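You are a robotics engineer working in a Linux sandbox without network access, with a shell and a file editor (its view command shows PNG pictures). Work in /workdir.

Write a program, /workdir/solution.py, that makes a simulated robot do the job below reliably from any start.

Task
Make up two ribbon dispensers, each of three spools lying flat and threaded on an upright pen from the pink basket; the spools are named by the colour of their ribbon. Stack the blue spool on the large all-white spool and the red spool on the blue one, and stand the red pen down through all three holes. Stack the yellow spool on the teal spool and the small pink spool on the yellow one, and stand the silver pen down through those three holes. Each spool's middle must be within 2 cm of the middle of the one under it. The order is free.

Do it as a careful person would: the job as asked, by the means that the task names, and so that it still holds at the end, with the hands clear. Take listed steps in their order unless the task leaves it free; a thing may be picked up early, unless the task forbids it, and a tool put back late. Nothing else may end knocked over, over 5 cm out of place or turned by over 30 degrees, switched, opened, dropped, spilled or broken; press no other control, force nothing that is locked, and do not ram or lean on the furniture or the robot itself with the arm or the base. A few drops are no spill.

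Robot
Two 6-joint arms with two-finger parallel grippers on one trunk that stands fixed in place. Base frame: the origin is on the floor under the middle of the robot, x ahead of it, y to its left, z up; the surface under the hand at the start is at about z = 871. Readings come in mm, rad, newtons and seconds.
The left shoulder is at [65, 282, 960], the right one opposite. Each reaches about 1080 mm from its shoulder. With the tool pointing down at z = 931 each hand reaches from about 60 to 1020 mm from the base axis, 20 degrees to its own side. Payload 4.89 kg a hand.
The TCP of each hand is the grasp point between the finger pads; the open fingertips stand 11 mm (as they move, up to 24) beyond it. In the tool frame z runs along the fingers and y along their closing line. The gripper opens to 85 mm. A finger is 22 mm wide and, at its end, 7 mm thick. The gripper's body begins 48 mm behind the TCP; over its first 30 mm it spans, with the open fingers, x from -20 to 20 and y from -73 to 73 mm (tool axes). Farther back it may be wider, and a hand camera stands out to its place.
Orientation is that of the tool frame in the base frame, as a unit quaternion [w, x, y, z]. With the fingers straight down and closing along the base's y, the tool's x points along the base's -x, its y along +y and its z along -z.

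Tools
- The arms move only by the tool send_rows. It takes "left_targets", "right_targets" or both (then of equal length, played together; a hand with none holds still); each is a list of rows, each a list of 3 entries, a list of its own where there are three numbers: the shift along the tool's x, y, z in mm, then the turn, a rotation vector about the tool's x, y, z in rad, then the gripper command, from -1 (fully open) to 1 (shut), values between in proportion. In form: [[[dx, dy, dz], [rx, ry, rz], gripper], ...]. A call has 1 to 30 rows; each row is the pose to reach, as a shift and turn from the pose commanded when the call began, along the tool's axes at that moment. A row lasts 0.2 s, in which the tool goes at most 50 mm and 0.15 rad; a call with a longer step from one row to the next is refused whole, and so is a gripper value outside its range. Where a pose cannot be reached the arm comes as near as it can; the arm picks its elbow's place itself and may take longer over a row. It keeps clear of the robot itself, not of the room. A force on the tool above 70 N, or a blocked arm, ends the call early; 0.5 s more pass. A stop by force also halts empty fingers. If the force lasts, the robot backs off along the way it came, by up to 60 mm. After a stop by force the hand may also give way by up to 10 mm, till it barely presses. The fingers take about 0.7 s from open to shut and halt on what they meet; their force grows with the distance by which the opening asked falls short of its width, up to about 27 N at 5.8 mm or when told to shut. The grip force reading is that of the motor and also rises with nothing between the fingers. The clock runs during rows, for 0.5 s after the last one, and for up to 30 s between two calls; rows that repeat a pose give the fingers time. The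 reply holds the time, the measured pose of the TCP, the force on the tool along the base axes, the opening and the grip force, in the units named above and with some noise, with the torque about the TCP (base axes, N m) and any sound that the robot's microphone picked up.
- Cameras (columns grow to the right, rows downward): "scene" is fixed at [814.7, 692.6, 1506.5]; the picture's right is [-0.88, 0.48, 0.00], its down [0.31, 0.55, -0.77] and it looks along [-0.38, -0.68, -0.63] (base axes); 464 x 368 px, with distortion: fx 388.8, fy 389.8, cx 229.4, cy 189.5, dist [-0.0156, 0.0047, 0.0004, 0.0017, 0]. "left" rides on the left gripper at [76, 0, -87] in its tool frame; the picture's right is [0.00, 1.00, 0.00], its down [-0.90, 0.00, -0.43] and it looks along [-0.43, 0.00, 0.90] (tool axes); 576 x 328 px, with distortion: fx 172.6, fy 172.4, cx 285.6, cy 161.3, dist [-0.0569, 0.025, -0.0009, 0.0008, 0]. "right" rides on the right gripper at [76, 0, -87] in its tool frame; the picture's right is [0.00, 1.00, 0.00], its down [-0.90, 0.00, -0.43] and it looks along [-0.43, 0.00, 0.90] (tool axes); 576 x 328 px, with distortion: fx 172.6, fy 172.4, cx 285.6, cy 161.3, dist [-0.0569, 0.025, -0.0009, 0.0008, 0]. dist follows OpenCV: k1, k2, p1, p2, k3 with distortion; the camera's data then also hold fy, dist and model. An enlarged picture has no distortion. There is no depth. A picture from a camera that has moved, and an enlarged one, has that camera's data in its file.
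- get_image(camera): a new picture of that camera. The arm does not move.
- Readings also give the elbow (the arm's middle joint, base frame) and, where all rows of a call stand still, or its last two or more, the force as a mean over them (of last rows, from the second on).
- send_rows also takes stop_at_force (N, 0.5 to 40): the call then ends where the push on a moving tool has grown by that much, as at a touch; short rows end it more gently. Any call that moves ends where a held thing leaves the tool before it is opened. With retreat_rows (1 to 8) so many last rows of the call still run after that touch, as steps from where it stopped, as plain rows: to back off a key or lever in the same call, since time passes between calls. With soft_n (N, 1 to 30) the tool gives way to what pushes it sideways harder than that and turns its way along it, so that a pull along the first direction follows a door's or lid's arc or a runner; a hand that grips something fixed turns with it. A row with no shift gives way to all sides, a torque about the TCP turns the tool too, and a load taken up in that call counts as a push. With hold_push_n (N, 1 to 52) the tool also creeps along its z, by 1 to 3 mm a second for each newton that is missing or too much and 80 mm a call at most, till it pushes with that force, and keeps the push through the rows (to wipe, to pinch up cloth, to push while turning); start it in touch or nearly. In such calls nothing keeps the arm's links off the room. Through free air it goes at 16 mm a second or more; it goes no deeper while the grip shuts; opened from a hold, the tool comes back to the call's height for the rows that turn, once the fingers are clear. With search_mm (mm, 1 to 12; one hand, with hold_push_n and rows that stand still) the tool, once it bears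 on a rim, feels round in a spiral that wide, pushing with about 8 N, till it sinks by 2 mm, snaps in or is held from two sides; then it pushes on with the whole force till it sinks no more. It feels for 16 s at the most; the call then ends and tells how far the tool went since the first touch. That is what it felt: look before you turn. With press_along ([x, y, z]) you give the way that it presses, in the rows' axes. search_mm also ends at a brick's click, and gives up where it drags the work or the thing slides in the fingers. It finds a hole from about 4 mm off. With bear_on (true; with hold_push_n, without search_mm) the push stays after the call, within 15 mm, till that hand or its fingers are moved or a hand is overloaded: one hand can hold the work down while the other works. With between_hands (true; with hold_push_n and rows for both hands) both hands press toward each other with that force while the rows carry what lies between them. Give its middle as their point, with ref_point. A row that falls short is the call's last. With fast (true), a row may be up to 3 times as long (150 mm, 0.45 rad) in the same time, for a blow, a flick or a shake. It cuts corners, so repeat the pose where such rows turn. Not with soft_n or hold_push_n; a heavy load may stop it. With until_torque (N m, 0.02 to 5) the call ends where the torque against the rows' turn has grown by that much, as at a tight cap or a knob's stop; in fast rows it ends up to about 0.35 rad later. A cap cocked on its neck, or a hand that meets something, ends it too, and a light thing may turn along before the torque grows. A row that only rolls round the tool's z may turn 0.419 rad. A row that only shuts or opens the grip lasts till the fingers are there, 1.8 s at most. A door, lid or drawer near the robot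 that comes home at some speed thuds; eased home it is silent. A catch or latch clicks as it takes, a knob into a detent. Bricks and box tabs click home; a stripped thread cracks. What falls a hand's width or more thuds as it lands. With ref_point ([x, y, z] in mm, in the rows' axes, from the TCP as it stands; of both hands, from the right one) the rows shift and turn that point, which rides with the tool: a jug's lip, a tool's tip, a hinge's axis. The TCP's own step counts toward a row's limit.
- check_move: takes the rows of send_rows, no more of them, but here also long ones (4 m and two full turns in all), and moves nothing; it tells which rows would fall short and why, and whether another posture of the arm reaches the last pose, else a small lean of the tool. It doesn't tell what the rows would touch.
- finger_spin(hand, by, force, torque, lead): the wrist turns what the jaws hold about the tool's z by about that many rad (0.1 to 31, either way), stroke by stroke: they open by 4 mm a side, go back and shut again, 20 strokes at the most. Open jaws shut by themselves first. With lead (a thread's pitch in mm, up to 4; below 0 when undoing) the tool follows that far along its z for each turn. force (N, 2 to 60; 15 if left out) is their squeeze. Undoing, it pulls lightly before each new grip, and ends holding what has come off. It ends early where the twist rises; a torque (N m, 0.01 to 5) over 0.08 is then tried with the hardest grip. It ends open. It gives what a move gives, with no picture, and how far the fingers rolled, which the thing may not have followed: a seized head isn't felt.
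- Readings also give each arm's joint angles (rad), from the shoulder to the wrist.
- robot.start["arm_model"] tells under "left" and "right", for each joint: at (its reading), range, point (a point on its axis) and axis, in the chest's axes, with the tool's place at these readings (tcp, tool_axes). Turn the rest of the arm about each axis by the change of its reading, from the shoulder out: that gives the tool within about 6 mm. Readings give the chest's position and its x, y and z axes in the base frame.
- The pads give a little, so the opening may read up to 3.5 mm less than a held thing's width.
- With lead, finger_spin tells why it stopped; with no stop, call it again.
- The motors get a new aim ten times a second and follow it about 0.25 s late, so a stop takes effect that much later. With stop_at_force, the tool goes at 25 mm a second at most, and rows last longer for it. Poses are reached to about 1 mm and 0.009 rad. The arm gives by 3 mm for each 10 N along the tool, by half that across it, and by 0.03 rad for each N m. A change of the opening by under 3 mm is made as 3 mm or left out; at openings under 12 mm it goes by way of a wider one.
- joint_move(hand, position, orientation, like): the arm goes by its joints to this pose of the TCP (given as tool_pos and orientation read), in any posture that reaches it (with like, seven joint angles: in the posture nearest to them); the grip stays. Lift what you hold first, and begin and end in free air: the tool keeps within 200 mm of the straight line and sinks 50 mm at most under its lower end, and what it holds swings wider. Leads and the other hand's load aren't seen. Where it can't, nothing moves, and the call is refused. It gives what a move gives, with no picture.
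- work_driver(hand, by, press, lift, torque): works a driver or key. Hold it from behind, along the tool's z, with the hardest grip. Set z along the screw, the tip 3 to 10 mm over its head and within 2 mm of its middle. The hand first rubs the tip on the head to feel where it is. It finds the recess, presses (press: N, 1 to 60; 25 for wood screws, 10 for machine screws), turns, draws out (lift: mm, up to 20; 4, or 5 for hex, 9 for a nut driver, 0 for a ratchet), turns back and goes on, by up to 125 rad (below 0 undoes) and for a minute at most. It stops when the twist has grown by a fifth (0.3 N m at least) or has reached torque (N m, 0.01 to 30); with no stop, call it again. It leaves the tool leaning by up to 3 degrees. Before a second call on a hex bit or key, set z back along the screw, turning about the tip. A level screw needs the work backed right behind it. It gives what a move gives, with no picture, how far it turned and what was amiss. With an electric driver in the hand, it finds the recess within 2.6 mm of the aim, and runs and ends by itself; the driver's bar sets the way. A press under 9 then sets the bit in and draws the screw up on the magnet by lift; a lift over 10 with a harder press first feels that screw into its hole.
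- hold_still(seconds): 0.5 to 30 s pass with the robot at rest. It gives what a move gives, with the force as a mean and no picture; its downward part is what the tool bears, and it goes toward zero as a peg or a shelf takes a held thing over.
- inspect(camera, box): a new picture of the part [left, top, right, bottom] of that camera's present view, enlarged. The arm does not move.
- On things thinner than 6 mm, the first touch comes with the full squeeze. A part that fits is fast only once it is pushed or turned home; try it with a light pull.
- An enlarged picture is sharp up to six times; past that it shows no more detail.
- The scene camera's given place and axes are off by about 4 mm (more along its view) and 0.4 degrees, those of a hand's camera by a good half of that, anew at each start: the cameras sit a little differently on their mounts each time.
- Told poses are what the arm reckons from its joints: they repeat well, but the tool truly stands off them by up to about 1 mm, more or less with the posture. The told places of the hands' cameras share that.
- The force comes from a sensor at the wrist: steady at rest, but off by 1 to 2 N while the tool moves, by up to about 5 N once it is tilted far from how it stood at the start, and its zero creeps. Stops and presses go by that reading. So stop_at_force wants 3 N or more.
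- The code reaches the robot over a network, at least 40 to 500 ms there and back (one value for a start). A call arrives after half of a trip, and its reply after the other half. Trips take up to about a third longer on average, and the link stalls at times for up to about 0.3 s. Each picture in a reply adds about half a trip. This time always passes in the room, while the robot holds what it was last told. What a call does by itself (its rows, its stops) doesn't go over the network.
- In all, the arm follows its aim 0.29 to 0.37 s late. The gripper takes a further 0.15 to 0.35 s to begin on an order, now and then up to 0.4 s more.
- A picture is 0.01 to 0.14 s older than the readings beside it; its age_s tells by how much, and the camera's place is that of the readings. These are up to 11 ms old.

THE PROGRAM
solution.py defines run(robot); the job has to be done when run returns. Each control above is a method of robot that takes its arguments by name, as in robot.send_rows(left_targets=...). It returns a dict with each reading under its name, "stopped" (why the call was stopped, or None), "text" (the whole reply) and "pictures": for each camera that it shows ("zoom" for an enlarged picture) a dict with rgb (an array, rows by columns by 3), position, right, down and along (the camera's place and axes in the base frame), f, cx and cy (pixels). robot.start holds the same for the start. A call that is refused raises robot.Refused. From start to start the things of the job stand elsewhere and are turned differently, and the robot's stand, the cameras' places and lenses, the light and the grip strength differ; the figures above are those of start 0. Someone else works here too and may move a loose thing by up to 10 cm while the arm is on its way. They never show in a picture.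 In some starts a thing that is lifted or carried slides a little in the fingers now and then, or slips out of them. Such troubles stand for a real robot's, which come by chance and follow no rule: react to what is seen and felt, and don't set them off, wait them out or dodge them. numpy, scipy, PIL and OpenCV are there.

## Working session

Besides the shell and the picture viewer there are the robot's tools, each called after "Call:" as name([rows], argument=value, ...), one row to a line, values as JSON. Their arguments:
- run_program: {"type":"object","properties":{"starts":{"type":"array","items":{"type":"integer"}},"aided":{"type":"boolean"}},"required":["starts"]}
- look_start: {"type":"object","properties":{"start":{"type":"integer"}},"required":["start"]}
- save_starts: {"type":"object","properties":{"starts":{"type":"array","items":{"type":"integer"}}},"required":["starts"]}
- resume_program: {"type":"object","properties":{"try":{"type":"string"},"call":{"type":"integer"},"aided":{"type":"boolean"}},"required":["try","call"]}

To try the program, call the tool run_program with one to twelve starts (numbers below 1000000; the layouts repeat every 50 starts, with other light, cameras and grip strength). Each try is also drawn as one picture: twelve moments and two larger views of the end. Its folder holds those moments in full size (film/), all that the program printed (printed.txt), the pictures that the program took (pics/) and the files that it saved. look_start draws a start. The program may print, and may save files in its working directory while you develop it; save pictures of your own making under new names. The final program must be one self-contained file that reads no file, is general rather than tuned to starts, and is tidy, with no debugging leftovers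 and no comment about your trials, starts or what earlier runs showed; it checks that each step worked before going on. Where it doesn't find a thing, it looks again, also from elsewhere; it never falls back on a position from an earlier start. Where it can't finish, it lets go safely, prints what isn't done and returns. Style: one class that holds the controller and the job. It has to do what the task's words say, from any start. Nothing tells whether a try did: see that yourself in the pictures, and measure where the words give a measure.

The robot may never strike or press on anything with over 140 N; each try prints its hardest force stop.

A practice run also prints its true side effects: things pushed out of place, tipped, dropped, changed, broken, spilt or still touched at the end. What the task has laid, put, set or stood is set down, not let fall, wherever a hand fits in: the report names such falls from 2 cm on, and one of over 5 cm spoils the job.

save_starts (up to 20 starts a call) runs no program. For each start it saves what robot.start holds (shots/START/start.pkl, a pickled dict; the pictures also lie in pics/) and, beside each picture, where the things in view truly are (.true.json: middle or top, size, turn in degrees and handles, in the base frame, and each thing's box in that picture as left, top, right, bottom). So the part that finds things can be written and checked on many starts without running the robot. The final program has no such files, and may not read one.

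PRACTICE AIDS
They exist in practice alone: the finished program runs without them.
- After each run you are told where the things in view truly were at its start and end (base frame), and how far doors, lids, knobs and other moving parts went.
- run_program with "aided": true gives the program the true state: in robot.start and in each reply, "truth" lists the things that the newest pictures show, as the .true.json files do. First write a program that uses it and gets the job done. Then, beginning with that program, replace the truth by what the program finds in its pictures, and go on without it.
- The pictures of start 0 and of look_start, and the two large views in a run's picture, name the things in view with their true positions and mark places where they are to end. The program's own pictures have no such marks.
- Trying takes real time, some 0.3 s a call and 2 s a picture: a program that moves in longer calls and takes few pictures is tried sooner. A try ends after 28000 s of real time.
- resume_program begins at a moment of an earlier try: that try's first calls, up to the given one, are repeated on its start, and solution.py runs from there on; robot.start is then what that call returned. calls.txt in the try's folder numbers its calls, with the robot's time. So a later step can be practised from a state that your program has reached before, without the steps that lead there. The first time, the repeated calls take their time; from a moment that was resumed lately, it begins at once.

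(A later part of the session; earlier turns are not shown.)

Call:
run_program(starts=[59,60,61,62,63,64,65,66,67,68,69,70], aided=true)

```text
start 59: the program ran to its end; ended at 558 s after 250 calls; force stops 0; side effects: none; picture: runs/013_start59/film.png
truly, at the start (base frame, mm): ribbon spool middle [810.0, 340.0, 881.0], turned -90.0 degrees; ribbon spool middle [686.0, 266.0, 896.0], turned -20.0 degrees; ribbon spool middle [570.0, 330.0, 878.0], turned -90.0 degrees; ribbon spool middle [715.0, 370.0, 881.0], turned -144.0 degrees; ribbon spool middle [807.0, 218.0, 893.0], turned 98.0 degrees; ribbon spool middle [564.0, 131.0, 883.0], turned -34.0 degrees; pen middle [731.0, -296.0, 952.0], turned -98.0 degrees; pen middle [732.0, -232.0, 947.0], turned -91.0 degrees; glue stick cap middle [622.0, -230.0, 967.0], turned -90.0 degrees; glue stick middle [622.0, -230.0, 915.0], turned -90.0 degrees; wristwatch middle [598.0, -89.0, 877.0], turned -82.0 degrees; lipstick case middle [628.0, -143.0, 882.0], turned -96.0 degrees; wired bead ring middle [626.0, 15.0, 877.0], turned -90.0 degrees; clasp box middle [737.0, -30.0, 928.0], turned -75.0 degrees; pink pen basket middle [695.0, -240.0, 900.0], turned -92.0 degrees; pattern packet middle [660.0, -442.0, 1111.0], turned -76.0 degrees
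truly, at the end (base frame, mm): ribbon spool middle [686.0, 266.0, 931.0], turned -90.0 degrees; ribbon spool middle [686.0, 266.0, 896.0], turned -20.0 degrees; ribbon spool middle [687.0, 265.0, 948.0], turned -89.0 degrees; ribbon spool middle [807.0, 218.0, 926.0], turned -151.0 degrees; ribbon spool middle [807.0, 218.0, 893.0], turned 98.0 degrees; ribbon spool middle [809.0, 218.0, 948.0], turned -36.0 degrees; pen middle [809.0, 219.0, 956.0], turned -82.0 degrees; pen middle [686.0, 265.0, 946.0], turned 10.0 degrees; bag of foam balls middle [650.0, -463.0, 1162.0], turned -90.0 degrees; pattern packet middle [660.0, -442.0, 1111.0], turned -76.0 degrees; magazine middle [641.0, -467.0, 1105.0], turned -88.0 degrees; magazine middle [641.0, -469.0, 1099.0], turned -94.0 degrees; magazine middle [641.0, -477.0, 1091.0], turned -94.0 degrees; book middle [637.0, -477.0, 1069.0], turned -90.0 degrees; glue stick cap middle [622.0, -230.0, 967.0], turned -90.0 degrees; magazine middle [646.0, -457.0, 1048.0], turned -94.0 degrees
#121 237.7 l [723.1, -130.6, 1142.9] F [-1.5, -0.5, 1.7] w 0.0 rows 23  HARNESS let go of silver pen 
#183 379.2 l [696.7, -77.7, 1122.1] F [-0.8, -0.2, 1.6] w 0.0 rows 24  HARNESS let go of red pen 
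end calls 250 pics 68 sim 558 standing ['silver pen', 'red pen'] {'transfer': 5, 'locate': 1, 'lean_over': 2, 'sight_pen': 2, 'pick_up_pen': 2, 'lay_pen': 1}

start 60: the program ran to its end; ended at 444 s after 215 calls; force stops 0; side effects: none; picture: runs/013_start60/film.png
truly, at the start (base frame, mm): ribbon spool middle [860.0, 290.0, 881.0], turned -90.0 degrees; ribbon spool middle [754.0, 200.0, 896.0], turned -136.0 degrees; ribbon spool middle [630.0, 304.0, 878.0], turned -157.0 degrees; ribbon spool middle [741.0, 319.0, 881.0], turned -74.0 degrees; ribbon spool middle [889.0, 151.0, 893.0], turned 180.0 degrees; ribbon spool middle [628.0, 91.0, 883.0], turned 142.0 degrees; pen middle [781.0, -346.0, 952.0], turned -98.0 degrees; pen middle [782.0, -282.0, 947.0], turned -91.0 degrees; glue stick cap middle [672.0, -280.0, 967.0], turned -90.0 degrees; glue stick middle [672.0, -280.0, 915.0], turned -90.0 degrees; key middle [729.0, 52.0, 876.0], turned -50.0 degrees; key middle [711.0, 2.0, 876.0], turned -70.0 degrees; wristwatch middle [648.0, -139.0, 877.0], turned -82.0 degrees; wired bead ring middle [769.0, 101.0, 877.0], turned -70.0 degrees; bag of foam balls middle [700.0, -513.0, 1162.0], turned -90.0 degrees; pattern packet middle [710.0, -492.0, 1111.0], turned -76.0 degrees
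truly, at the end (base frame, mm): ribbon spool middle [754.0, 200.0, 931.0], turned -88.0 degrees; ribbon spool middle [754.0, 200.0, 896.0], turned -136.0 degrees; ribbon spool middle [754.0, 202.0, 948.0], turned -154.0 degrees; ribbon spool middle [888.0, 152.0, 926.0], turned -74.0 degrees; ribbon spool middle [889.0, 151.0, 893.0], turned -180.0 degrees; ribbon spool middle [887.0, 151.0, 948.0], turned 141.0 degrees; pen middle [886.0, 151.0, 956.0], turned -83.0 degrees; pen middle [754.0, 202.0, 946.0], turned -170.0 degrees; glue stick cap middle [672.0, -280.0, 967.0], turned -90.0 degrees; bag of foam balls middle [700.0, -513.0, 1162.0], turned -90.0 degrees; pattern packet middle [710.0, -492.0, 1111.0], turned -76.0 degrees; magazine middle [691.0, -517.0, 1105.0], turned -88.0 degrees; magazine middle [691.0, -519.0, 1099.0], turned -94.0 degrees; magazine middle [691.0, -527.0, 1091.0], turned -94.0 degrees; book middle [687.0, -527.0, 1069.0], turned -90.0 degrees; magazine middle [695.0, -507.0, 1048.0], turned -94.0 degrees
#112 211.2 l [749.9, -273.6, 1144.2] F [-3.7, -0.8, -0.2] w 0.0 rows 6  HARNESS let go of silver pen 
#172 342.7 l [747.7, -34.5, 1118.3] F [-3.6, -0.9, -0.4] w 0.0 rows 24  HARNESS let go of red pen 
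end calls 215 pics 59 sim 444 standing ['silver pen', 'red pen'] {'transfer': 4, 'locate': 0, 'lean_over': 2, 'sight_pen': 2, 'pick_up_pen': 1, 'lay_pen': 0}

start 61: the program ran to its end; ended at 703 s after 300 calls; force stops 0; side effects: basket pen was dropped, not set down; picture: runs/013_start61/film.png
truly, at the start (base frame, mm): ribbon spool middle [810.0, 290.0, 881.0], turned -90.0 degrees; ribbon spool middle [667.0, 204.0, 896.0], turned -86.0 degrees; ribbon spool middle [570.0, 280.0, 878.0], turned -90.0 degrees; ribbon spool middle [705.0, 330.0, 881.0], turned 168.0 degrees; ribbon spool middle [820.0, 160.0, 893.0], turned -90.0 degrees; ribbon spool middle [587.0, 67.0, 883.0], turned 132.0 degrees; pen middle [731.0, -346.0, 952.0], turned -98.0 degrees; pen middle [732.0, -282.0, 947.0], turned -91.0 degrees; glue stick cap middle [622.0, -280.0, 967.0], turned -90.0 degrees; glue stick middle [622.0, -280.0, 915.0], turned -90.0 degrees; lipstick case middle [628.0, -193.0, 882.0], turned -96.0 degrees; wristwatch middle [598.0, -139.0, 877.0], turned -82.0 degrees; pink pen basket middle [695.0, -290.0, 900.0], turned -92.0 degrees; pattern packet middle [660.0, -492.0, 1111.0], turned -76.0 degrees; clasp box middle [736.0, -80.0, 928.0], turned -75.0 degrees; bag of foam balls middle [650.0, -513.0, 1162.0], turned -90.0 degrees
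truly, at the end (base frame, mm): ribbon spool middle [668.0, 204.0, 931.0], turned -90.0 degrees; ribbon spool middle [667.0, 204.0, 896.0], turned -86.0 degrees; ribbon spool middle [669.0, 203.0, 948.0], turned -89.0 degrees; ribbon spool middle [821.0, 159.0, 926.0], turned 169.0 degrees; ribbon spool middle [820.0, 160.0, 893.0], turned -90.0 degrees; ribbon spool middle [823.0, 159.0, 948.0], turned 133.0 degrees; pen middle [773.0, -106.0, 875.0], turned -42.0 degrees; pen middle [668.0, 202.0, 946.0], turned -141.0 degrees; glue stick cap middle [622.0, -280.0, 967.0], turned -90.0 degrees; bag of foam balls middle [650.0, -513.0, 1162.0], turned -90.0 degrees; pattern packet middle [660.0, -492.0, 1111.0], turned -76.0 degrees; magazine middle [641.0, -517.0, 1105.0], turned -88.0 degrees; magazine middle [641.0, -519.0, 1099.0], turned -94.0 degrees; magazine middle [641.0, -527.0, 1091.0], turned -94.0 degrees; book middle [637.0, -527.0, 1069.0], turned -90.0 degrees; magazine middle [645.0, -507.0, 1048.0], turned -94.0 degrees
#113 202.8 l [754.5, -68.2, 1141.8] F [-0.5, -1.3, -0.9] w 0.0 rows 23  HARNESS let go of silver pen 
Trouble: the silver pen was not found
#183 369.6 l [683.0, -36.1, 1120.1] F [-0.1, -1.5, 0.0] w 0.0 rows 24  HARNESS let go of red pen 
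Trouble: the silver pen was not found
Trouble: the silver pen was not found
Not done: the dispenser of the teal, yellow, pink spools and the silver pen.
end calls 300 pics 100 sim 703 standing ['red pen'] {'transfer': 4, 'locate': 0, 'lean_over': 2, 'sight_pen': 1, 'pick_up_pen': 4, 'lay_pen': 0}

start 62: the program ran to its end; ended at 807 s after 331 calls; force stops 0; side effects: none; picture: runs/013_start62/film.png
truly, at the start (base frame, mm): ribbon spool middle [806.0, 282.0, 881.0], turned -33.0 degrees; ribbon spool middle [680.0, 190.0, 896.0], turned -90.0 degrees; ribbon spool middle [570.0, 280.0, 878.0], turned -90.0 degrees; ribbon spool middle [665.0, 290.0, 881.0], turned -178.0 degrees; ribbon spool middle [840.0, 146.0, 893.0], turned 142.0 degrees; ribbon spool middle [600.0, 155.0, 883.0], turned 120.0 degrees; pen middle [731.0, -346.0, 952.0], turned -98.0 degrees; pen middle [732.0, -282.0, 947.0], turned -91.0 degrees; glue stick cap middle [622.0, -280.0, 967.0], turned -90.0 degrees; glue stick middle [622.0, -280.0, 915.0], turned -90.0 degrees; lipstick case middle [628.0, -193.0, 882.0], turned -96.0 degrees; wristwatch middle [598.0, -139.0, 877.0], turned -82.0 degrees; clasp box middle [737.0, -80.0, 928.0], turned -75.0 degrees; wired bead ring middle [626.0, -35.0, 877.0], turned -90.0 degrees; pink pen basket middle [695.0, -290.0, 900.0], turned -92.0 degrees; pattern packet middle [660.0, -492.0, 1111.0], turned -76.0 degrees
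truly, at the end (base frame, mm): ribbon spool middle [680.0, 190.0, 931.0], turned -37.0 degrees; ribbon spool middle [680.0, 190.0, 896.0], turned -90.0 degrees; ribbon spool middle [681.0, 190.0, 948.0], turned -89.0 degrees; ribbon spool middle [838.0, 146.0, 926.0], turned -178.0 degrees; ribbon spool middle [840.0, 146.0, 893.0], turned 142.0 degrees; ribbon spool middle [837.0, 146.0, 948.0], turned 121.0 degrees; pen middle [836.0, 146.0, 956.0], turned 44.0 degrees; pen middle [682.0, 191.0, 946.0], turned 10.0 degrees; glue stick cap middle [622.0, -280.0, 967.0], turned -90.0 degrees; bag of foam balls middle [650.0, -513.0, 1162.0], turned -90.0 degrees; pattern packet middle [660.0, -492.0, 1111.0], turned -76.0 degrees; magazine middle [641.0, -517.0, 1105.0], turned -88.0 degrees; magazine middle [641.0, -519.0, 1099.0], turned -94.0 degrees; magazine middle [641.0, -527.0, 1091.0], turned -94.0 degrees; book middle [637.0, -527.0, 1069.0], turned -90.0 degrees; magazine middle [646.0, -507.0, 1048.0], turned -94.0 degrees
#113 237.2 l [744.6, -132.3, 1142.8] F [0.8, -0.6, 1.0] w 0.0 rows 22  HARNESS let go of silver pen 
#131 286.4 l [756.7, -116.9, 1024.6] F [0.3, -1.3, 1.4] w 0.0 rows 13  stopped in row 5 (left hand): the held thing left the tool; the commanded pose is now the measured one 
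#206 462.3 l [686.2, -28.1, 1120.3] F [-0.4, -0.9, 0.1] w 0.0 rows 23  HARNESS let go of red pen 
end calls 331 pics 91 sim 807 standing ['silver pen', 'red pen'] {'transfer': 4, 'locate': 0, 'lean_over': 2, 'sight_pen': 2, 'pick_up_pen': 7, 'lay_pen': 1}

start 63: the program ran to its end; ended at 663 s after 266 calls; force stops 0; side effects: none; picture: runs/013_start63/film.png
truly, at the start (base frame, mm): ribbon spool middle [817.0, 284.0, 881.0], turned 83.0 degrees; ribbon spool middle [674.0, 218.0, 896.0], turned 5.0 degrees; ribbon spool middle [595.0, 325.0, 878.0], turned -7.0 degrees; ribbon spool middle [718.0, 320.0, 881.0], turned -165.0 degrees; ribbon spool middle [820.0, 160.0, 893.0], turned -90.0 degrees; ribbon spool middle [548.0, 121.0, 883.0], turned -159.0 degrees; pen middle [731.0, -346.0, 952.0], turned -98.0 degrees; pen middle [732.0, -282.0, 947.0], turned -91.0 degrees; glue stick cap middle [622.0, -280.0, 967.0], turned -90.0 degrees; bag of foam balls middle [650.0, -513.0, 1162.0], turned -90.0 degrees; pattern packet middle [660.0, -492.0, 1111.0], turned -76.0 degrees; magazine middle [641.0, -517.0, 1105.0], turned -88.0 degrees; glue stick middle [622.0, -280.0, 915.0], turned -90.0 degrees; magazine middle [641.0, -519.0, 1099.0], turned -94.0 degrees; magazine middle [641.0, -527.0, 1091.0], turned -94.0 degrees; magazine middle [646.0, -507.0, 1048.0], turned -94.0 degrees
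truly, at the end (base frame, mm): ribbon spool middle [673.0, 218.0, 931.0], turned 82.0 degrees; ribbon spool middle [674.0, 218.0, 896.0], turned 5.0 degrees; ribbon spool middle [673.0, 217.0, 948.0], turned -10.0 degrees; ribbon spool middle [821.0, 160.0, 926.0], turned -165.0 degrees; ribbon spool middle [820.0, 160.0, 893.0], turned -90.0 degrees; ribbon spool middle [822.0, 160.0, 948.0], turned -159.0 degrees; pen middle [820.0, 160.0, 956.0], turned -76.0 degrees; pen middle [673.0, 217.0, 946.0], turned 70.0 degrees; glue stick cap middle [622.0, -280.0, 967.0], turned -90.0 degrees; bag of foam balls middle [650.0, -513.0, 1162.0], turned -90.0 degrees; pattern packet middle [660.0, -492.0, 1111.0], turned -76.0 degrees; magazine middle [641.0, -517.0, 1105.0], turned -88.0 degrees; magazine middle [641.0, -519.0, 1099.0], turned -94.0 degrees; magazine middle [641.0, -527.0, 1091.0], turned -94.0 degrees; book middle [637.0, -527.0, 1069.0], turned -90.0 degrees; magazine middle [646.0, -507.0, 1048.0], turned -94.0 degrees
#156 354.9 l [678.7, 45.5, 1118.9] F [0.2, -0.9, 0.1] w 0.0 rows 24  HARNESS let go of red pen 
#177 415.8 l [567.3, 207.3, 1026.9] F [0.3, 0.1, -0.1] w 0.0 rows 26  stopped in row 21 (left hand): the held thing left the tool; the commanded pose is now the measured one ['heard: thud, thud']
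#200 482.7 l [572.0, 229.8, 1093.1] F [0.7, 0.3, 0.1] w 0.0 rows 30  stopped in row 28 (left hand): the held thing left the tool; the commanded pose is now the measured one ['heard: thud']
end calls 266 pics 70 sim 663 standing ['silver pen', 'red pen'] {'transfer': 4, 'locate': 0, 'lean_over': 2, 'sight_pen': 2, 'pick_up_pen': 4, 'lay_pen': 3}

start 64: the program ran to its end; ended at 904 s after 381 calls; force stops 0; side effects: none; picture: runs/013_start64/film.png
truly, at the start (base frame, mm): ribbon spool middle [848.0, 321.0, 881.0], turned -83.0 degrees; ribbon spool middle [730.0, 190.0, 896.0], turned -90.0 degrees; ribbon spool middle [660.0, 302.0, 878.0], turned 71.0 degrees; ribbon spool middle [756.0, 276.0, 881.0], turned -179.0 degrees; ribbon spool middle [870.0, 160.0, 893.0], turned -90.0 degrees; ribbon spool middle [652.0, 140.0, 883.0], turned 177.0 degrees; pen middle [781.0, -346.0, 952.0], turned -98.0 degrees; pen middle [782.0, -282.0, 947.0], turned -91.0 degrees; glue stick cap middle [672.0, -280.0, 967.0], turned -90.0 degrees; glue stick middle [672.0, -280.0, 915.0], turned -90.0 degrees; pattern packet middle [710.0, -492.0, 1111.0], turned -76.0 degrees; bag of foam balls middle [700.0, -513.0, 1162.0], turned -90.0 degrees; magazine middle [691.0, -517.0, 1105.0], turned -88.0 degrees; magazine middle [691.0, -519.0, 1099.0], turned -94.0 degrees; lipstick case middle [678.0, -193.0, 882.0], turned -96.0 degrees; magazine middle [691.0, -527.0, 1091.0], turned -94.0 degrees
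truly, at the end (base frame, mm): ribbon spool middle [735.0, 190.0, 931.0], turned -81.0 degrees; ribbon spool middle [735.0, 190.0, 896.0], turned -90.0 degrees; ribbon spool middle [735.0, 192.0, 948.0], turned 71.0 degrees; ribbon spool middle [869.0, 160.0, 926.0], turned -179.0 degrees; ribbon spool middle [870.0, 160.0, 893.0], turned -90.0 degrees; ribbon spool middle [868.0, 162.0, 948.0], turned 178.0 degrees; pen middle [797.0, -133.0, 875.0], turned -40.0 degrees; pen middle [735.0, 192.0, 946.0], turned -111.0 degrees; glue stick cap middle [672.0, -280.0, 967.0], turned -90.0 degrees; clasp box middle [786.0, -80.0, 928.0], turned -75.0 degrees; pin box middle [784.0, -78.0, 908.0], turned -40.0 degrees; lipstick case middle [678.0, -193.0, 882.0], turned -96.0 degrees; button jar lid middle [888.0, -285.0, 1050.0], turned -90.0 degrees; card tin middle [768.0, -78.0, 884.0], turned -128.0 degrees; glue stick middle [672.0, -280.0, 915.0], turned -90.0 degrees; wristwatch middle [648.0, -139.0, 877.0], turned -82.0 degrees
#121 227.6 l [802.7, -65.5, 1140.9] F [1.2, -0.6, 0.6] w 0.0 rows 23  HARNESS let go of silver pen 
Trouble: the silver pen was not found
#200 415.2 l [726.3, 121.0, 1116.2] F [0.6, -1.4, 0.4] w 0.0 rows 23  HARNESS let go of red pen 
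#258 567.9 r [656.1, 195.3, 935.8] F [0.1, -0.1, 1.7] w 24.5 rows 1   ['heard: thud']
Trouble: the silver pen was not found
CAPPED
end calls 381 pics 134 sim 904 standing ['red pen'] {'transfer': 5, 'locate': 1, 'lean_over': 2, 'sight_pen': 2, 'pick_up_pen': 7, 'lay_pen': 1}

start 65: the program ran to its end; ended at 623 s after 279 calls; force stops 0; side effects: none; picture: runs/013_start65/film.png
truly, at the start (base frame, mm): ribbon spool middle [820.0, 322.0, 881.0], turned 92.0 degrees; ribbon spool middle [711.0, 194.0, 896.0], turned 99.0 degrees; ribbon spool middle [594.0, 301.0, 878.0], turned -21.0 degrees; ribbon spool middle [703.0, 331.0, 881.0], turned -162.0 degrees; ribbon spool middle [841.0, 140.0, 893.0], turned 91.0 degrees; ribbon spool middle [543.0, 112.0, 883.0], turned 146.0 degrees; pen middle [731.0, -346.0, 952.0], turned -98.0 degrees; pen middle [732.0, -282.0, 947.0], turned -91.0 degrees; glue stick cap middle [622.0, -280.0, 967.0], turned -90.0 degrees; glue stick middle [622.0, -280.0, 915.0], turned -90.0 degrees; wristwatch middle [598.0, -139.0, 877.0], turned -82.0 degrees; key middle [679.0, 52.0, 876.0], turned -50.0 degrees; lipstick case middle [628.0, -193.0, 882.0], turned -96.0 degrees; wired bead ring middle [719.0, 101.0, 877.0], turned -70.0 degrees; key middle [661.0, 2.0, 876.0], turned -70.0 degrees; wired bead ring middle [626.0, -35.0, 877.0], turned -90.0 degrees
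truly, at the end (base frame, mm): ribbon spool middle [711.0, 195.0, 931.0], turned 93.0 degrees; ribbon spool middle [711.0, 194.0, 896.0], turned 99.0 degrees; ribbon spool middle [711.0, 196.0, 948.0], turned -20.0 degrees; ribbon spool middle [840.0, 141.0, 926.0], turned -162.0 degrees; ribbon spool middle [841.0, 140.0, 893.0], turned 91.0 degrees; ribbon spool middle [839.0, 141.0, 948.0], turned 146.0 degrees; pen middle [840.0, 140.0, 956.0], turned 70.0 degrees; pen middle [710.0, 196.0, 946.0], turned 130.0 degrees; glue stick cap middle [622.0, -280.0, 967.0], turned -90.0 degrees; bag of foam balls middle [650.0, -513.0, 1162.0], turned -90.0 degrees; pattern packet middle [660.0, -492.0, 1111.0], turned -76.0 degrees; magazine middle [641.0, -517.0, 1105.0], turned -88.0 degrees; magazine middle [641.0, -519.0, 1099.0], turned -94.0 degrees; magazine middle [641.0, -527.0, 1091.0], turned -94.0 degrees; book middle [637.0, -527.0, 1069.0], turned -90.0 degrees; magazine middle [646.0, -507.0, 1048.0], turned -94.0 degrees
#113 212.2 l [737.0, -157.6, 1142.5] F [0.3, 0.7, -1.9] w 0.0 rows 22  HARNESS let go of silver pen 
#213 449.2 l [705.2, 48.7, 1119.7] F [0.1, 0.1, -1.4] w 0.0 rows 23  HARNESS let go of red pen 
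end calls 279 pics 76 sim 623 standing ['silver pen', 'red pen'] {'transfer': 4, 'locate': 0, 'lean_over': 2, 'sight_pen': 2, 'pick_up_pen': 4, 'lay_pen': 2}

start 66: the program ran to its end; ended at 563 s after 278 calls; force stops 0; side effects: none; picture: runs/013_start66/film.png
truly, at the start (base frame, mm): ribbon spool middle [741.0, 312.0, 881.0], turned 33.0 degrees; ribbon spool middle [630.0, 190.0, 896.0], turned -90.0 degrees; ribbon spool middle [514.0, 321.0, 878.0], turned 31.0 degrees; ribbon spool middle [622.0, 300.0, 881.0], turned 178.0 degrees; ribbon spool middle [770.0, 160.0, 893.0], turned -90.0 degrees; ribbon spool middle [522.0, 102.0, 883.0], turned -101.0 degrees; pen middle [681.0, -346.0, 952.0], turned -98.0 degrees; pen middle [682.0, -282.0, 947.0], turned -91.0 degrees; glue stick cap middle [572.0, -280.0, 967.0], turned -90.0 degrees; glue stick middle [572.0, -280.0, 915.0], turned -90.0 degrees; key middle [629.0, 52.0, 876.0], turned -50.0 degrees; wristwatch middle [548.0, -139.0, 877.0], turned -82.0 degrees; wired bead ring middle [669.0, 101.0, 877.0], turned -70.0 degrees; lipstick case middle [578.0, -193.0, 882.0], turned -96.0 degrees; key middle [611.0, 2.0, 876.0], turned -70.0 degrees; clasp box middle [686.0, -80.0, 928.0], turned -75.0 degrees
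truly, at the end (base frame, mm): ribbon spool middle [630.0, 191.0, 931.0], turned 26.0 degrees; ribbon spool middle [630.0, 190.0, 896.0], turned -90.0 degrees; ribbon spool middle [630.0, 191.0, 948.0], turned 30.0 degrees; ribbon spool middle [770.0, 161.0, 926.0], turned 177.0 degrees; ribbon spool middle [770.0, 160.0, 893.0], turned -90.0 degrees; ribbon spool middle [770.0, 161.0, 948.0], turned -101.0 degrees; pen middle [769.0, 162.0, 956.0], turned -81.0 degrees; pen middle [630.0, 192.0, 946.0], turned -49.0 degrees; bag of foam balls middle [600.0, -513.0, 1162.0], turned -90.0 degrees; glue stick cap middle [572.0, -280.0, 967.0], turned -90.0 degrees; pattern packet middle [610.0, -492.0, 1111.0], turned -76.0 degrees; magazine middle [591.0, -517.0, 1105.0], turned -88.0 degrees; magazine middle [591.0, -519.0, 1099.0], turned -94.0 degrees; magazine middle [591.0, -527.0, 1091.0], turned -94.0 degrees; book middle [587.0, -527.0, 1069.0], turned -90.0 degrees; magazine middle [595.0, -507.0, 1048.0], turned -94.0 degrees
#113 203.2 l [678.2, -160.3, 1142.7] F [0.5, 1.9, 2.0] w 0.0 rows 23  HARNESS let go of silver pen 
#193 360.7 l [639.6, -80.2, 1120.9] F [0.1, 0.9, 1.0] w 0.0 rows 23  HARNESS let go of red pen 
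#236 466.2 l [516.8, 269.6, 1036.0] F [-0.5, 1.7, 1.4] w 0.0 rows 15  stopped in row 9 (left hand): the held thing left the tool; the commanded pose is now the measured one 
end calls 278 pics 78 sim 563 standing ['silver pen', 'red pen'] {'transfer': 4, 'locate': 0, 'lean_over': 2, 'sight_pen': 3, 'pick_up_pen': 4, 'lay_pen': 1}

start 67: the program ran to its end; ended at 727 s after 300 calls; force stops 0; side effects: none; picture: runs/013_start67/film.png
truly, at the start (base frame, mm): ribbon spool middle [840.0, 323.0, 881.0], turned 115.0 degrees; ribbon spool middle [730.0, 240.0, 896.0], turned -90.0 degrees; ribbon spool middle [639.0, 347.0, 878.0], turned -120.0 degrees; ribbon spool middle [740.0, 350.0, 881.0], turned -90.0 degrees; ribbon spool middle [870.0, 210.0, 893.0], turned -90.0 degrees; ribbon spool middle [582.0, 161.0, 883.0], turned -92.0 degrees; pen middle [781.0, -296.0, 952.0], turned -98.0 degrees; pen middle [782.0, -232.0, 947.0], turned -91.0 degrees; glue stick cap middle [672.0, -230.0, 967.0], turned -90.0 degrees; pattern packet middle [710.0, -442.0, 1111.0], turned -76.0 degrees; bag of foam balls middle [700.0, -463.0, 1162.0], turned -90.0 degrees; glue stick middle [672.0, -230.0, 915.0], turned -90.0 degrees; magazine middle [691.0, -467.0, 1105.0], turned -88.0 degrees; magazine middle [691.0, -469.0, 1099.0], turned -94.0 degrees; magazine middle [691.0, -477.0, 1091.0], turned -94.0 degrees; magazine middle [695.0, -457.0, 1048.0], turned -94.0 degrees
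truly, at the end (base frame, mm): ribbon spool middle [730.0, 239.0, 931.0], turned 114.0 degrees; ribbon spool middle [730.0, 240.0, 896.0], turned -90.0 degrees; ribbon spool middle [731.0, 238.0, 948.0], turned -119.0 degrees; ribbon spool middle [871.0, 210.0, 926.0], turned -90.0 degrees; ribbon spool middle [870.0, 210.0, 893.0], turned -90.0 degrees; ribbon spool middle [872.0, 210.0, 948.0], turned -92.0 degrees; pen middle [870.0, 212.0, 956.0], turned 115.0 degrees; pen middle [731.0, 238.0, 946.0], turned 131.0 degrees; bag of foam balls middle [700.0, -463.0, 1162.0], turned -90.0 degrees; magazine middle [691.0, -467.0, 1105.0], turned -88.0 degrees; pattern packet middle [710.0, -442.0, 1111.0], turned -76.0 degrees; magazine middle [691.0, -469.0, 1099.0], turned -94.0 degrees; magazine middle [691.0, -477.0, 1091.0], turned -94.0 degrees; book middle [687.0, -477.0, 1069.0], turned -90.0 degrees; glue stick cap middle [672.0, -230.0, 967.0], turned -90.0 degrees; magazine middle [695.0, -457.0, 1048.0], turned -94.0 degrees
#113 229.4 l [815.6, 28.7, 1141.2] F [0.9, -1.4, 0.1] w 0.0 rows 23  HARNESS let go of silver pen 
#230 544.6 l [731.9, 117.2, 1118.5] F [0.6, -1.5, 0.5] w 0.0 rows 23  HARNESS let go of red pen 
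end calls 300 pics 82 sim 727 standing ['silver pen', 'red pen'] {'transfer': 4, 'locate': 0, 'lean_over': 2, 'sight_pen': 3, 'pick_up_pen': 6, 'lay_pen': 2}

start 68: the program ran to its end; ended at 678 s after 312 calls; force stops 0; side effects: none; picture: runs/013_start68/film.png
truly, at the start (base frame, mm): ribbon spool middle [773.0, 332.0, 881.0], turned -90.0 degrees; ribbon spool middle [647.0, 243.0, 896.0], turned -9.0 degrees; ribbon spool middle [516.0, 359.0, 878.0], turned 36.0 degrees; ribbon spool middle [638.0, 334.0, 881.0], turned 84.0 degrees; ribbon spool middle [796.0, 201.0, 893.0], turned -81.0 degrees; ribbon spool middle [531.0, 124.0, 883.0], turned -154.0 degrees; pen middle [681.0, -296.0, 952.0], turned -98.0 degrees; pen middle [682.0, -232.0, 947.0], turned -91.0 degrees; glue stick cap middle [572.0, -230.0, 967.0], turned -90.0 degrees; glue stick middle [572.0, -230.0, 915.0], turned -90.0 degrees; wristwatch middle [548.0, -89.0, 877.0], turned -82.0 degrees; lipstick case middle [578.0, -143.0, 882.0], turned -96.0 degrees; key middle [629.0, 102.0, 876.0], turned -50.0 degrees; wired bead ring middle [669.0, 151.0, 877.0], turned -70.0 degrees; clasp box middle [687.0, -30.0, 928.0], turned -75.0 degrees; wired bead ring middle [576.0, 15.0, 877.0], turned -90.0 degrees
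truly, at the end (base frame, mm): ribbon spool middle [648.0, 242.0, 931.0], turned -89.0 degrees; ribbon spool middle [647.0, 243.0, 896.0], turned -9.0 degrees; ribbon spool middle [649.0, 242.0, 948.0], turned 35.0 degrees; ribbon spool middle [796.0, 201.0, 926.0], turned 85.0 degrees; ribbon spool middle [796.0, 201.0, 893.0], turned -81.0 degrees; ribbon spool middle [796.0, 201.0, 948.0], turned -154.0 degrees; pen middle [796.0, 200.0, 956.0], turned -176.0 degrees; pen middle [648.0, 241.0, 946.0], turned 9.0 degrees; bag of foam balls middle [600.0, -463.0, 1162.0], turned -90.0 degrees; pattern packet middle [610.0, -442.0, 1111.0], turned -76.0 degrees; magazine middle [591.0, -467.0, 1105.0], turned -88.0 degrees; magazine middle [591.0, -469.0, 1099.0], turned -94.0 degrees; magazine middle [591.0, -477.0, 1091.0], turned -94.0 degrees; book middle [587.0, -477.0, 1069.0], turned -90.0 degrees; magazine middle [595.0, -457.0, 1048.0], turned -94.0 degrees; glue stick cap middle [572.0, -230.0, 967.0], turned -90.0 degrees
#113 206.2 l [733.0, 17.8, 1143.0] F [-1.5, -0.1, -1.2] w 0.0 rows 23  HARNESS let go of silver pen 
#202 412.7 l [648.8, -19.3, 1121.5] F [-1.5, -0.6, -0.7] w 0.0 rows 24  HARNESS let go of red pen 
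end calls 312 pics 84 sim 678 standing ['silver pen', 'red pen'] {'transfer': 4, 'locate': 0, 'lean_over': 2, 'sight_pen': 4, 'pick_up_pen': 6, 'lay_pen': 2}

start 69: the program ran to its end; ended at 903 s after 362 calls; force stops 0; side effects: none; picture: runs/013_start69/film.png
truly, at the start (base frame, mm): ribbon spool middle [760.0, 290.0, 881.0], turned -90.0 degrees; ribbon spool middle [644.0, 192.0, 896.0], turned 165.0 degrees; ribbon spool middle [520.0, 280.0, 878.0], turned -90.0 degrees; ribbon spool middle [639.0, 323.0, 881.0], turned -52.0 degrees; ribbon spool middle [795.0, 133.0, 893.0], turned 178.0 degrees; ribbon spool middle [534.0, 127.0, 883.0], turned -162.0 degrees; pen middle [681.0, -346.0, 952.0], turned -98.0 degrees; pen middle [682.0, -282.0, 947.0], turned -91.0 degrees; glue stick cap middle [572.0, -280.0, 967.0], turned -90.0 degrees; glue stick middle [572.0, -280.0, 915.0], turned -90.0 degrees; pattern packet middle [610.0, -492.0, 1111.0], turned -76.0 degrees; lipstick case middle [578.0, -193.0, 882.0], turned -96.0 degrees; bag of foam balls middle [600.0, -513.0, 1162.0], turned -90.0 degrees; button jar lid middle [788.0, -285.0, 1050.0], turned -90.0 degrees; wristwatch middle [548.0, -139.0, 877.0], turned -82.0 degrees; magazine middle [591.0, -517.0, 1105.0], turned -88.0 degrees
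truly, at the end (base frame, mm): ribbon spool middle [645.0, 191.0, 931.0], turned -89.0 degrees; ribbon spool middle [644.0, 192.0, 896.0], turned 165.0 degrees; ribbon spool middle [645.0, 191.0, 948.0], turned -83.0 degrees; ribbon spool middle [796.0, 133.0, 926.0], turned -46.0 degrees; ribbon spool middle [795.0, 133.0, 893.0], turned 178.0 degrees; ribbon spool middle [796.0, 133.0, 948.0], turned -161.0 degrees; pen middle [696.0, -137.0, 875.0], turned 146.0 degrees; pen middle [642.0, 144.0, 946.0], turned -74.0 degrees; glue stick cap middle [572.0, -280.0, 967.0], turned -90.0 degrees; button jar lid middle [788.0, -285.0, 1050.0], turned -90.0 degrees; glue stick middle [572.0, -280.0, 915.0], turned -90.0 degrees; clasp box middle [678.0, -80.0, 928.0], turned -77.0 degrees; lipstick case middle [578.0, -193.0, 882.0], turned -96.0 degrees; pink pen basket middle [645.0, -289.0, 900.0], turned -93.0 degrees; pin box middle [677.0, -78.0, 908.0], turned -41.0 degrees; wristwatch middle [548.0, -139.0, 877.0], turned -82.0 degrees
#113 232.9 l [690.0, -162.6, 1142.5] F [0.6, 1.6, -0.4] w 0.0 rows 22  HARNESS let go of silver pen 
#304 751.7 l [639.9, 192.6, 1115.4] F [0.1, 0.8, 0.0] w 0.0 rows 23  HARNESS let go of red pen 
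Trouble: the red pen was not found
CAPPED
end calls 362 pics 125 sim 902 standing [] {'transfer': 4, 'locate': 0, 'lean_over': 2, 'sight_pen': 0, 'pick_up_pen': 7, 'lay_pen': 0}

start 70: the program ran to its end; ended at 740 s after 302 calls; force stops 0; side effects: none; picture: runs/013_start70/film.png
truly, at the start (base frame, mm): ribbon spool middle [805.0, 313.0, 881.0], turned -176.0 degrees; ribbon spool middle [690.0, 205.0, 896.0], turned 105.0 degrees; ribbon spool middle [589.0, 326.0, 878.0], turned 4.0 degrees; ribbon spool middle [690.0, 300.0, 881.0], turned -90.0 degrees; ribbon spool middle [820.0, 160.0, 893.0], turned -90.0 degrees; ribbon spool middle [541.0, 173.0, 883.0], turned -68.0 degrees; pen middle [731.0, -346.0, 952.0], turned -98.0 degrees; pen middle [732.0, -282.0, 947.0], turned -91.0 degrees; glue stick cap middle [622.0, -280.0, 967.0], turned -90.0 degrees; key middle [679.0, 52.0, 876.0], turned -50.0 degrees; wired bead ring middle [719.0, 101.0, 877.0], turned -70.0 degrees; wristwatch middle [598.0, -139.0, 877.0], turned -82.0 degrees; glue stick middle [622.0, -280.0, 915.0], turned -90.0 degrees; key middle [661.0, 2.0, 876.0], turned -70.0 degrees; lipstick case middle [628.0, -193.0, 882.0], turned -96.0 degrees; key middle [773.0, 58.0, 876.0], turned 10.0 degrees
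truly, at the end (base frame, mm): ribbon spool middle [690.0, 206.0, 931.0], turned -177.0 degrees; ribbon spool middle [690.0, 205.0, 896.0], turned 105.0 degrees; ribbon spool middle [691.0, 207.0, 948.0], turned 3.0 degrees; ribbon spool middle [819.0, 159.0, 926.0], turned -88.0 degrees; ribbon spool middle [820.0, 160.0, 893.0], turned -90.0 degrees; ribbon spool middle [819.0, 158.0, 948.0], turned -68.0 degrees; pen middle [765.0, -104.0, 875.0], turned 142.0 degrees; pen middle [690.0, 208.0, 946.0], turned -179.0 degrees; glue stick cap middle [622.0, -280.0, 967.0], turned -90.0 degrees; bag of foam balls middle [650.0, -513.0, 1162.0], turned -90.0 degrees; pattern packet middle [660.0, -492.0, 1111.0], turned -76.0 degrees; magazine middle [641.0, -517.0, 1105.0], turned -88.0 degrees; magazine middle [641.0, -519.0, 1099.0], turned -94.0 degrees; magazine middle [641.0, -527.0, 1091.0], turned -94.0 degrees; book middle [637.0, -527.0, 1069.0], turned -90.0 degrees; magazine middle [646.0, -507.0, 1048.0], turned -94.0 degrees
#121 233.6 l [742.6, -103.4, 1142.6] F [-0.8, 0.5, -1.2] w 0.0 rows 22  HARNESS let go of silver pen 
Trouble: the silver pen was not found
#182 385.3 l [687.9, 137.3, 1118.3] F [-0.8, 0.5, -1.6] w 0.0 rows 24  HARNESS let go of red pen 
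Trouble: the silver pen was not found
Trouble: the silver pen was not found
Not done: the dispenser of the teal, yellow, pink spools and the silver pen.
end calls 302 pics 105 sim 740 standing ['red pen'] {'transfer': 5, 'locate': 1, 'lean_over': 2, 'sight_pen': 2, 'pick_up_pen': 4, 'lay_pen': 0}
```

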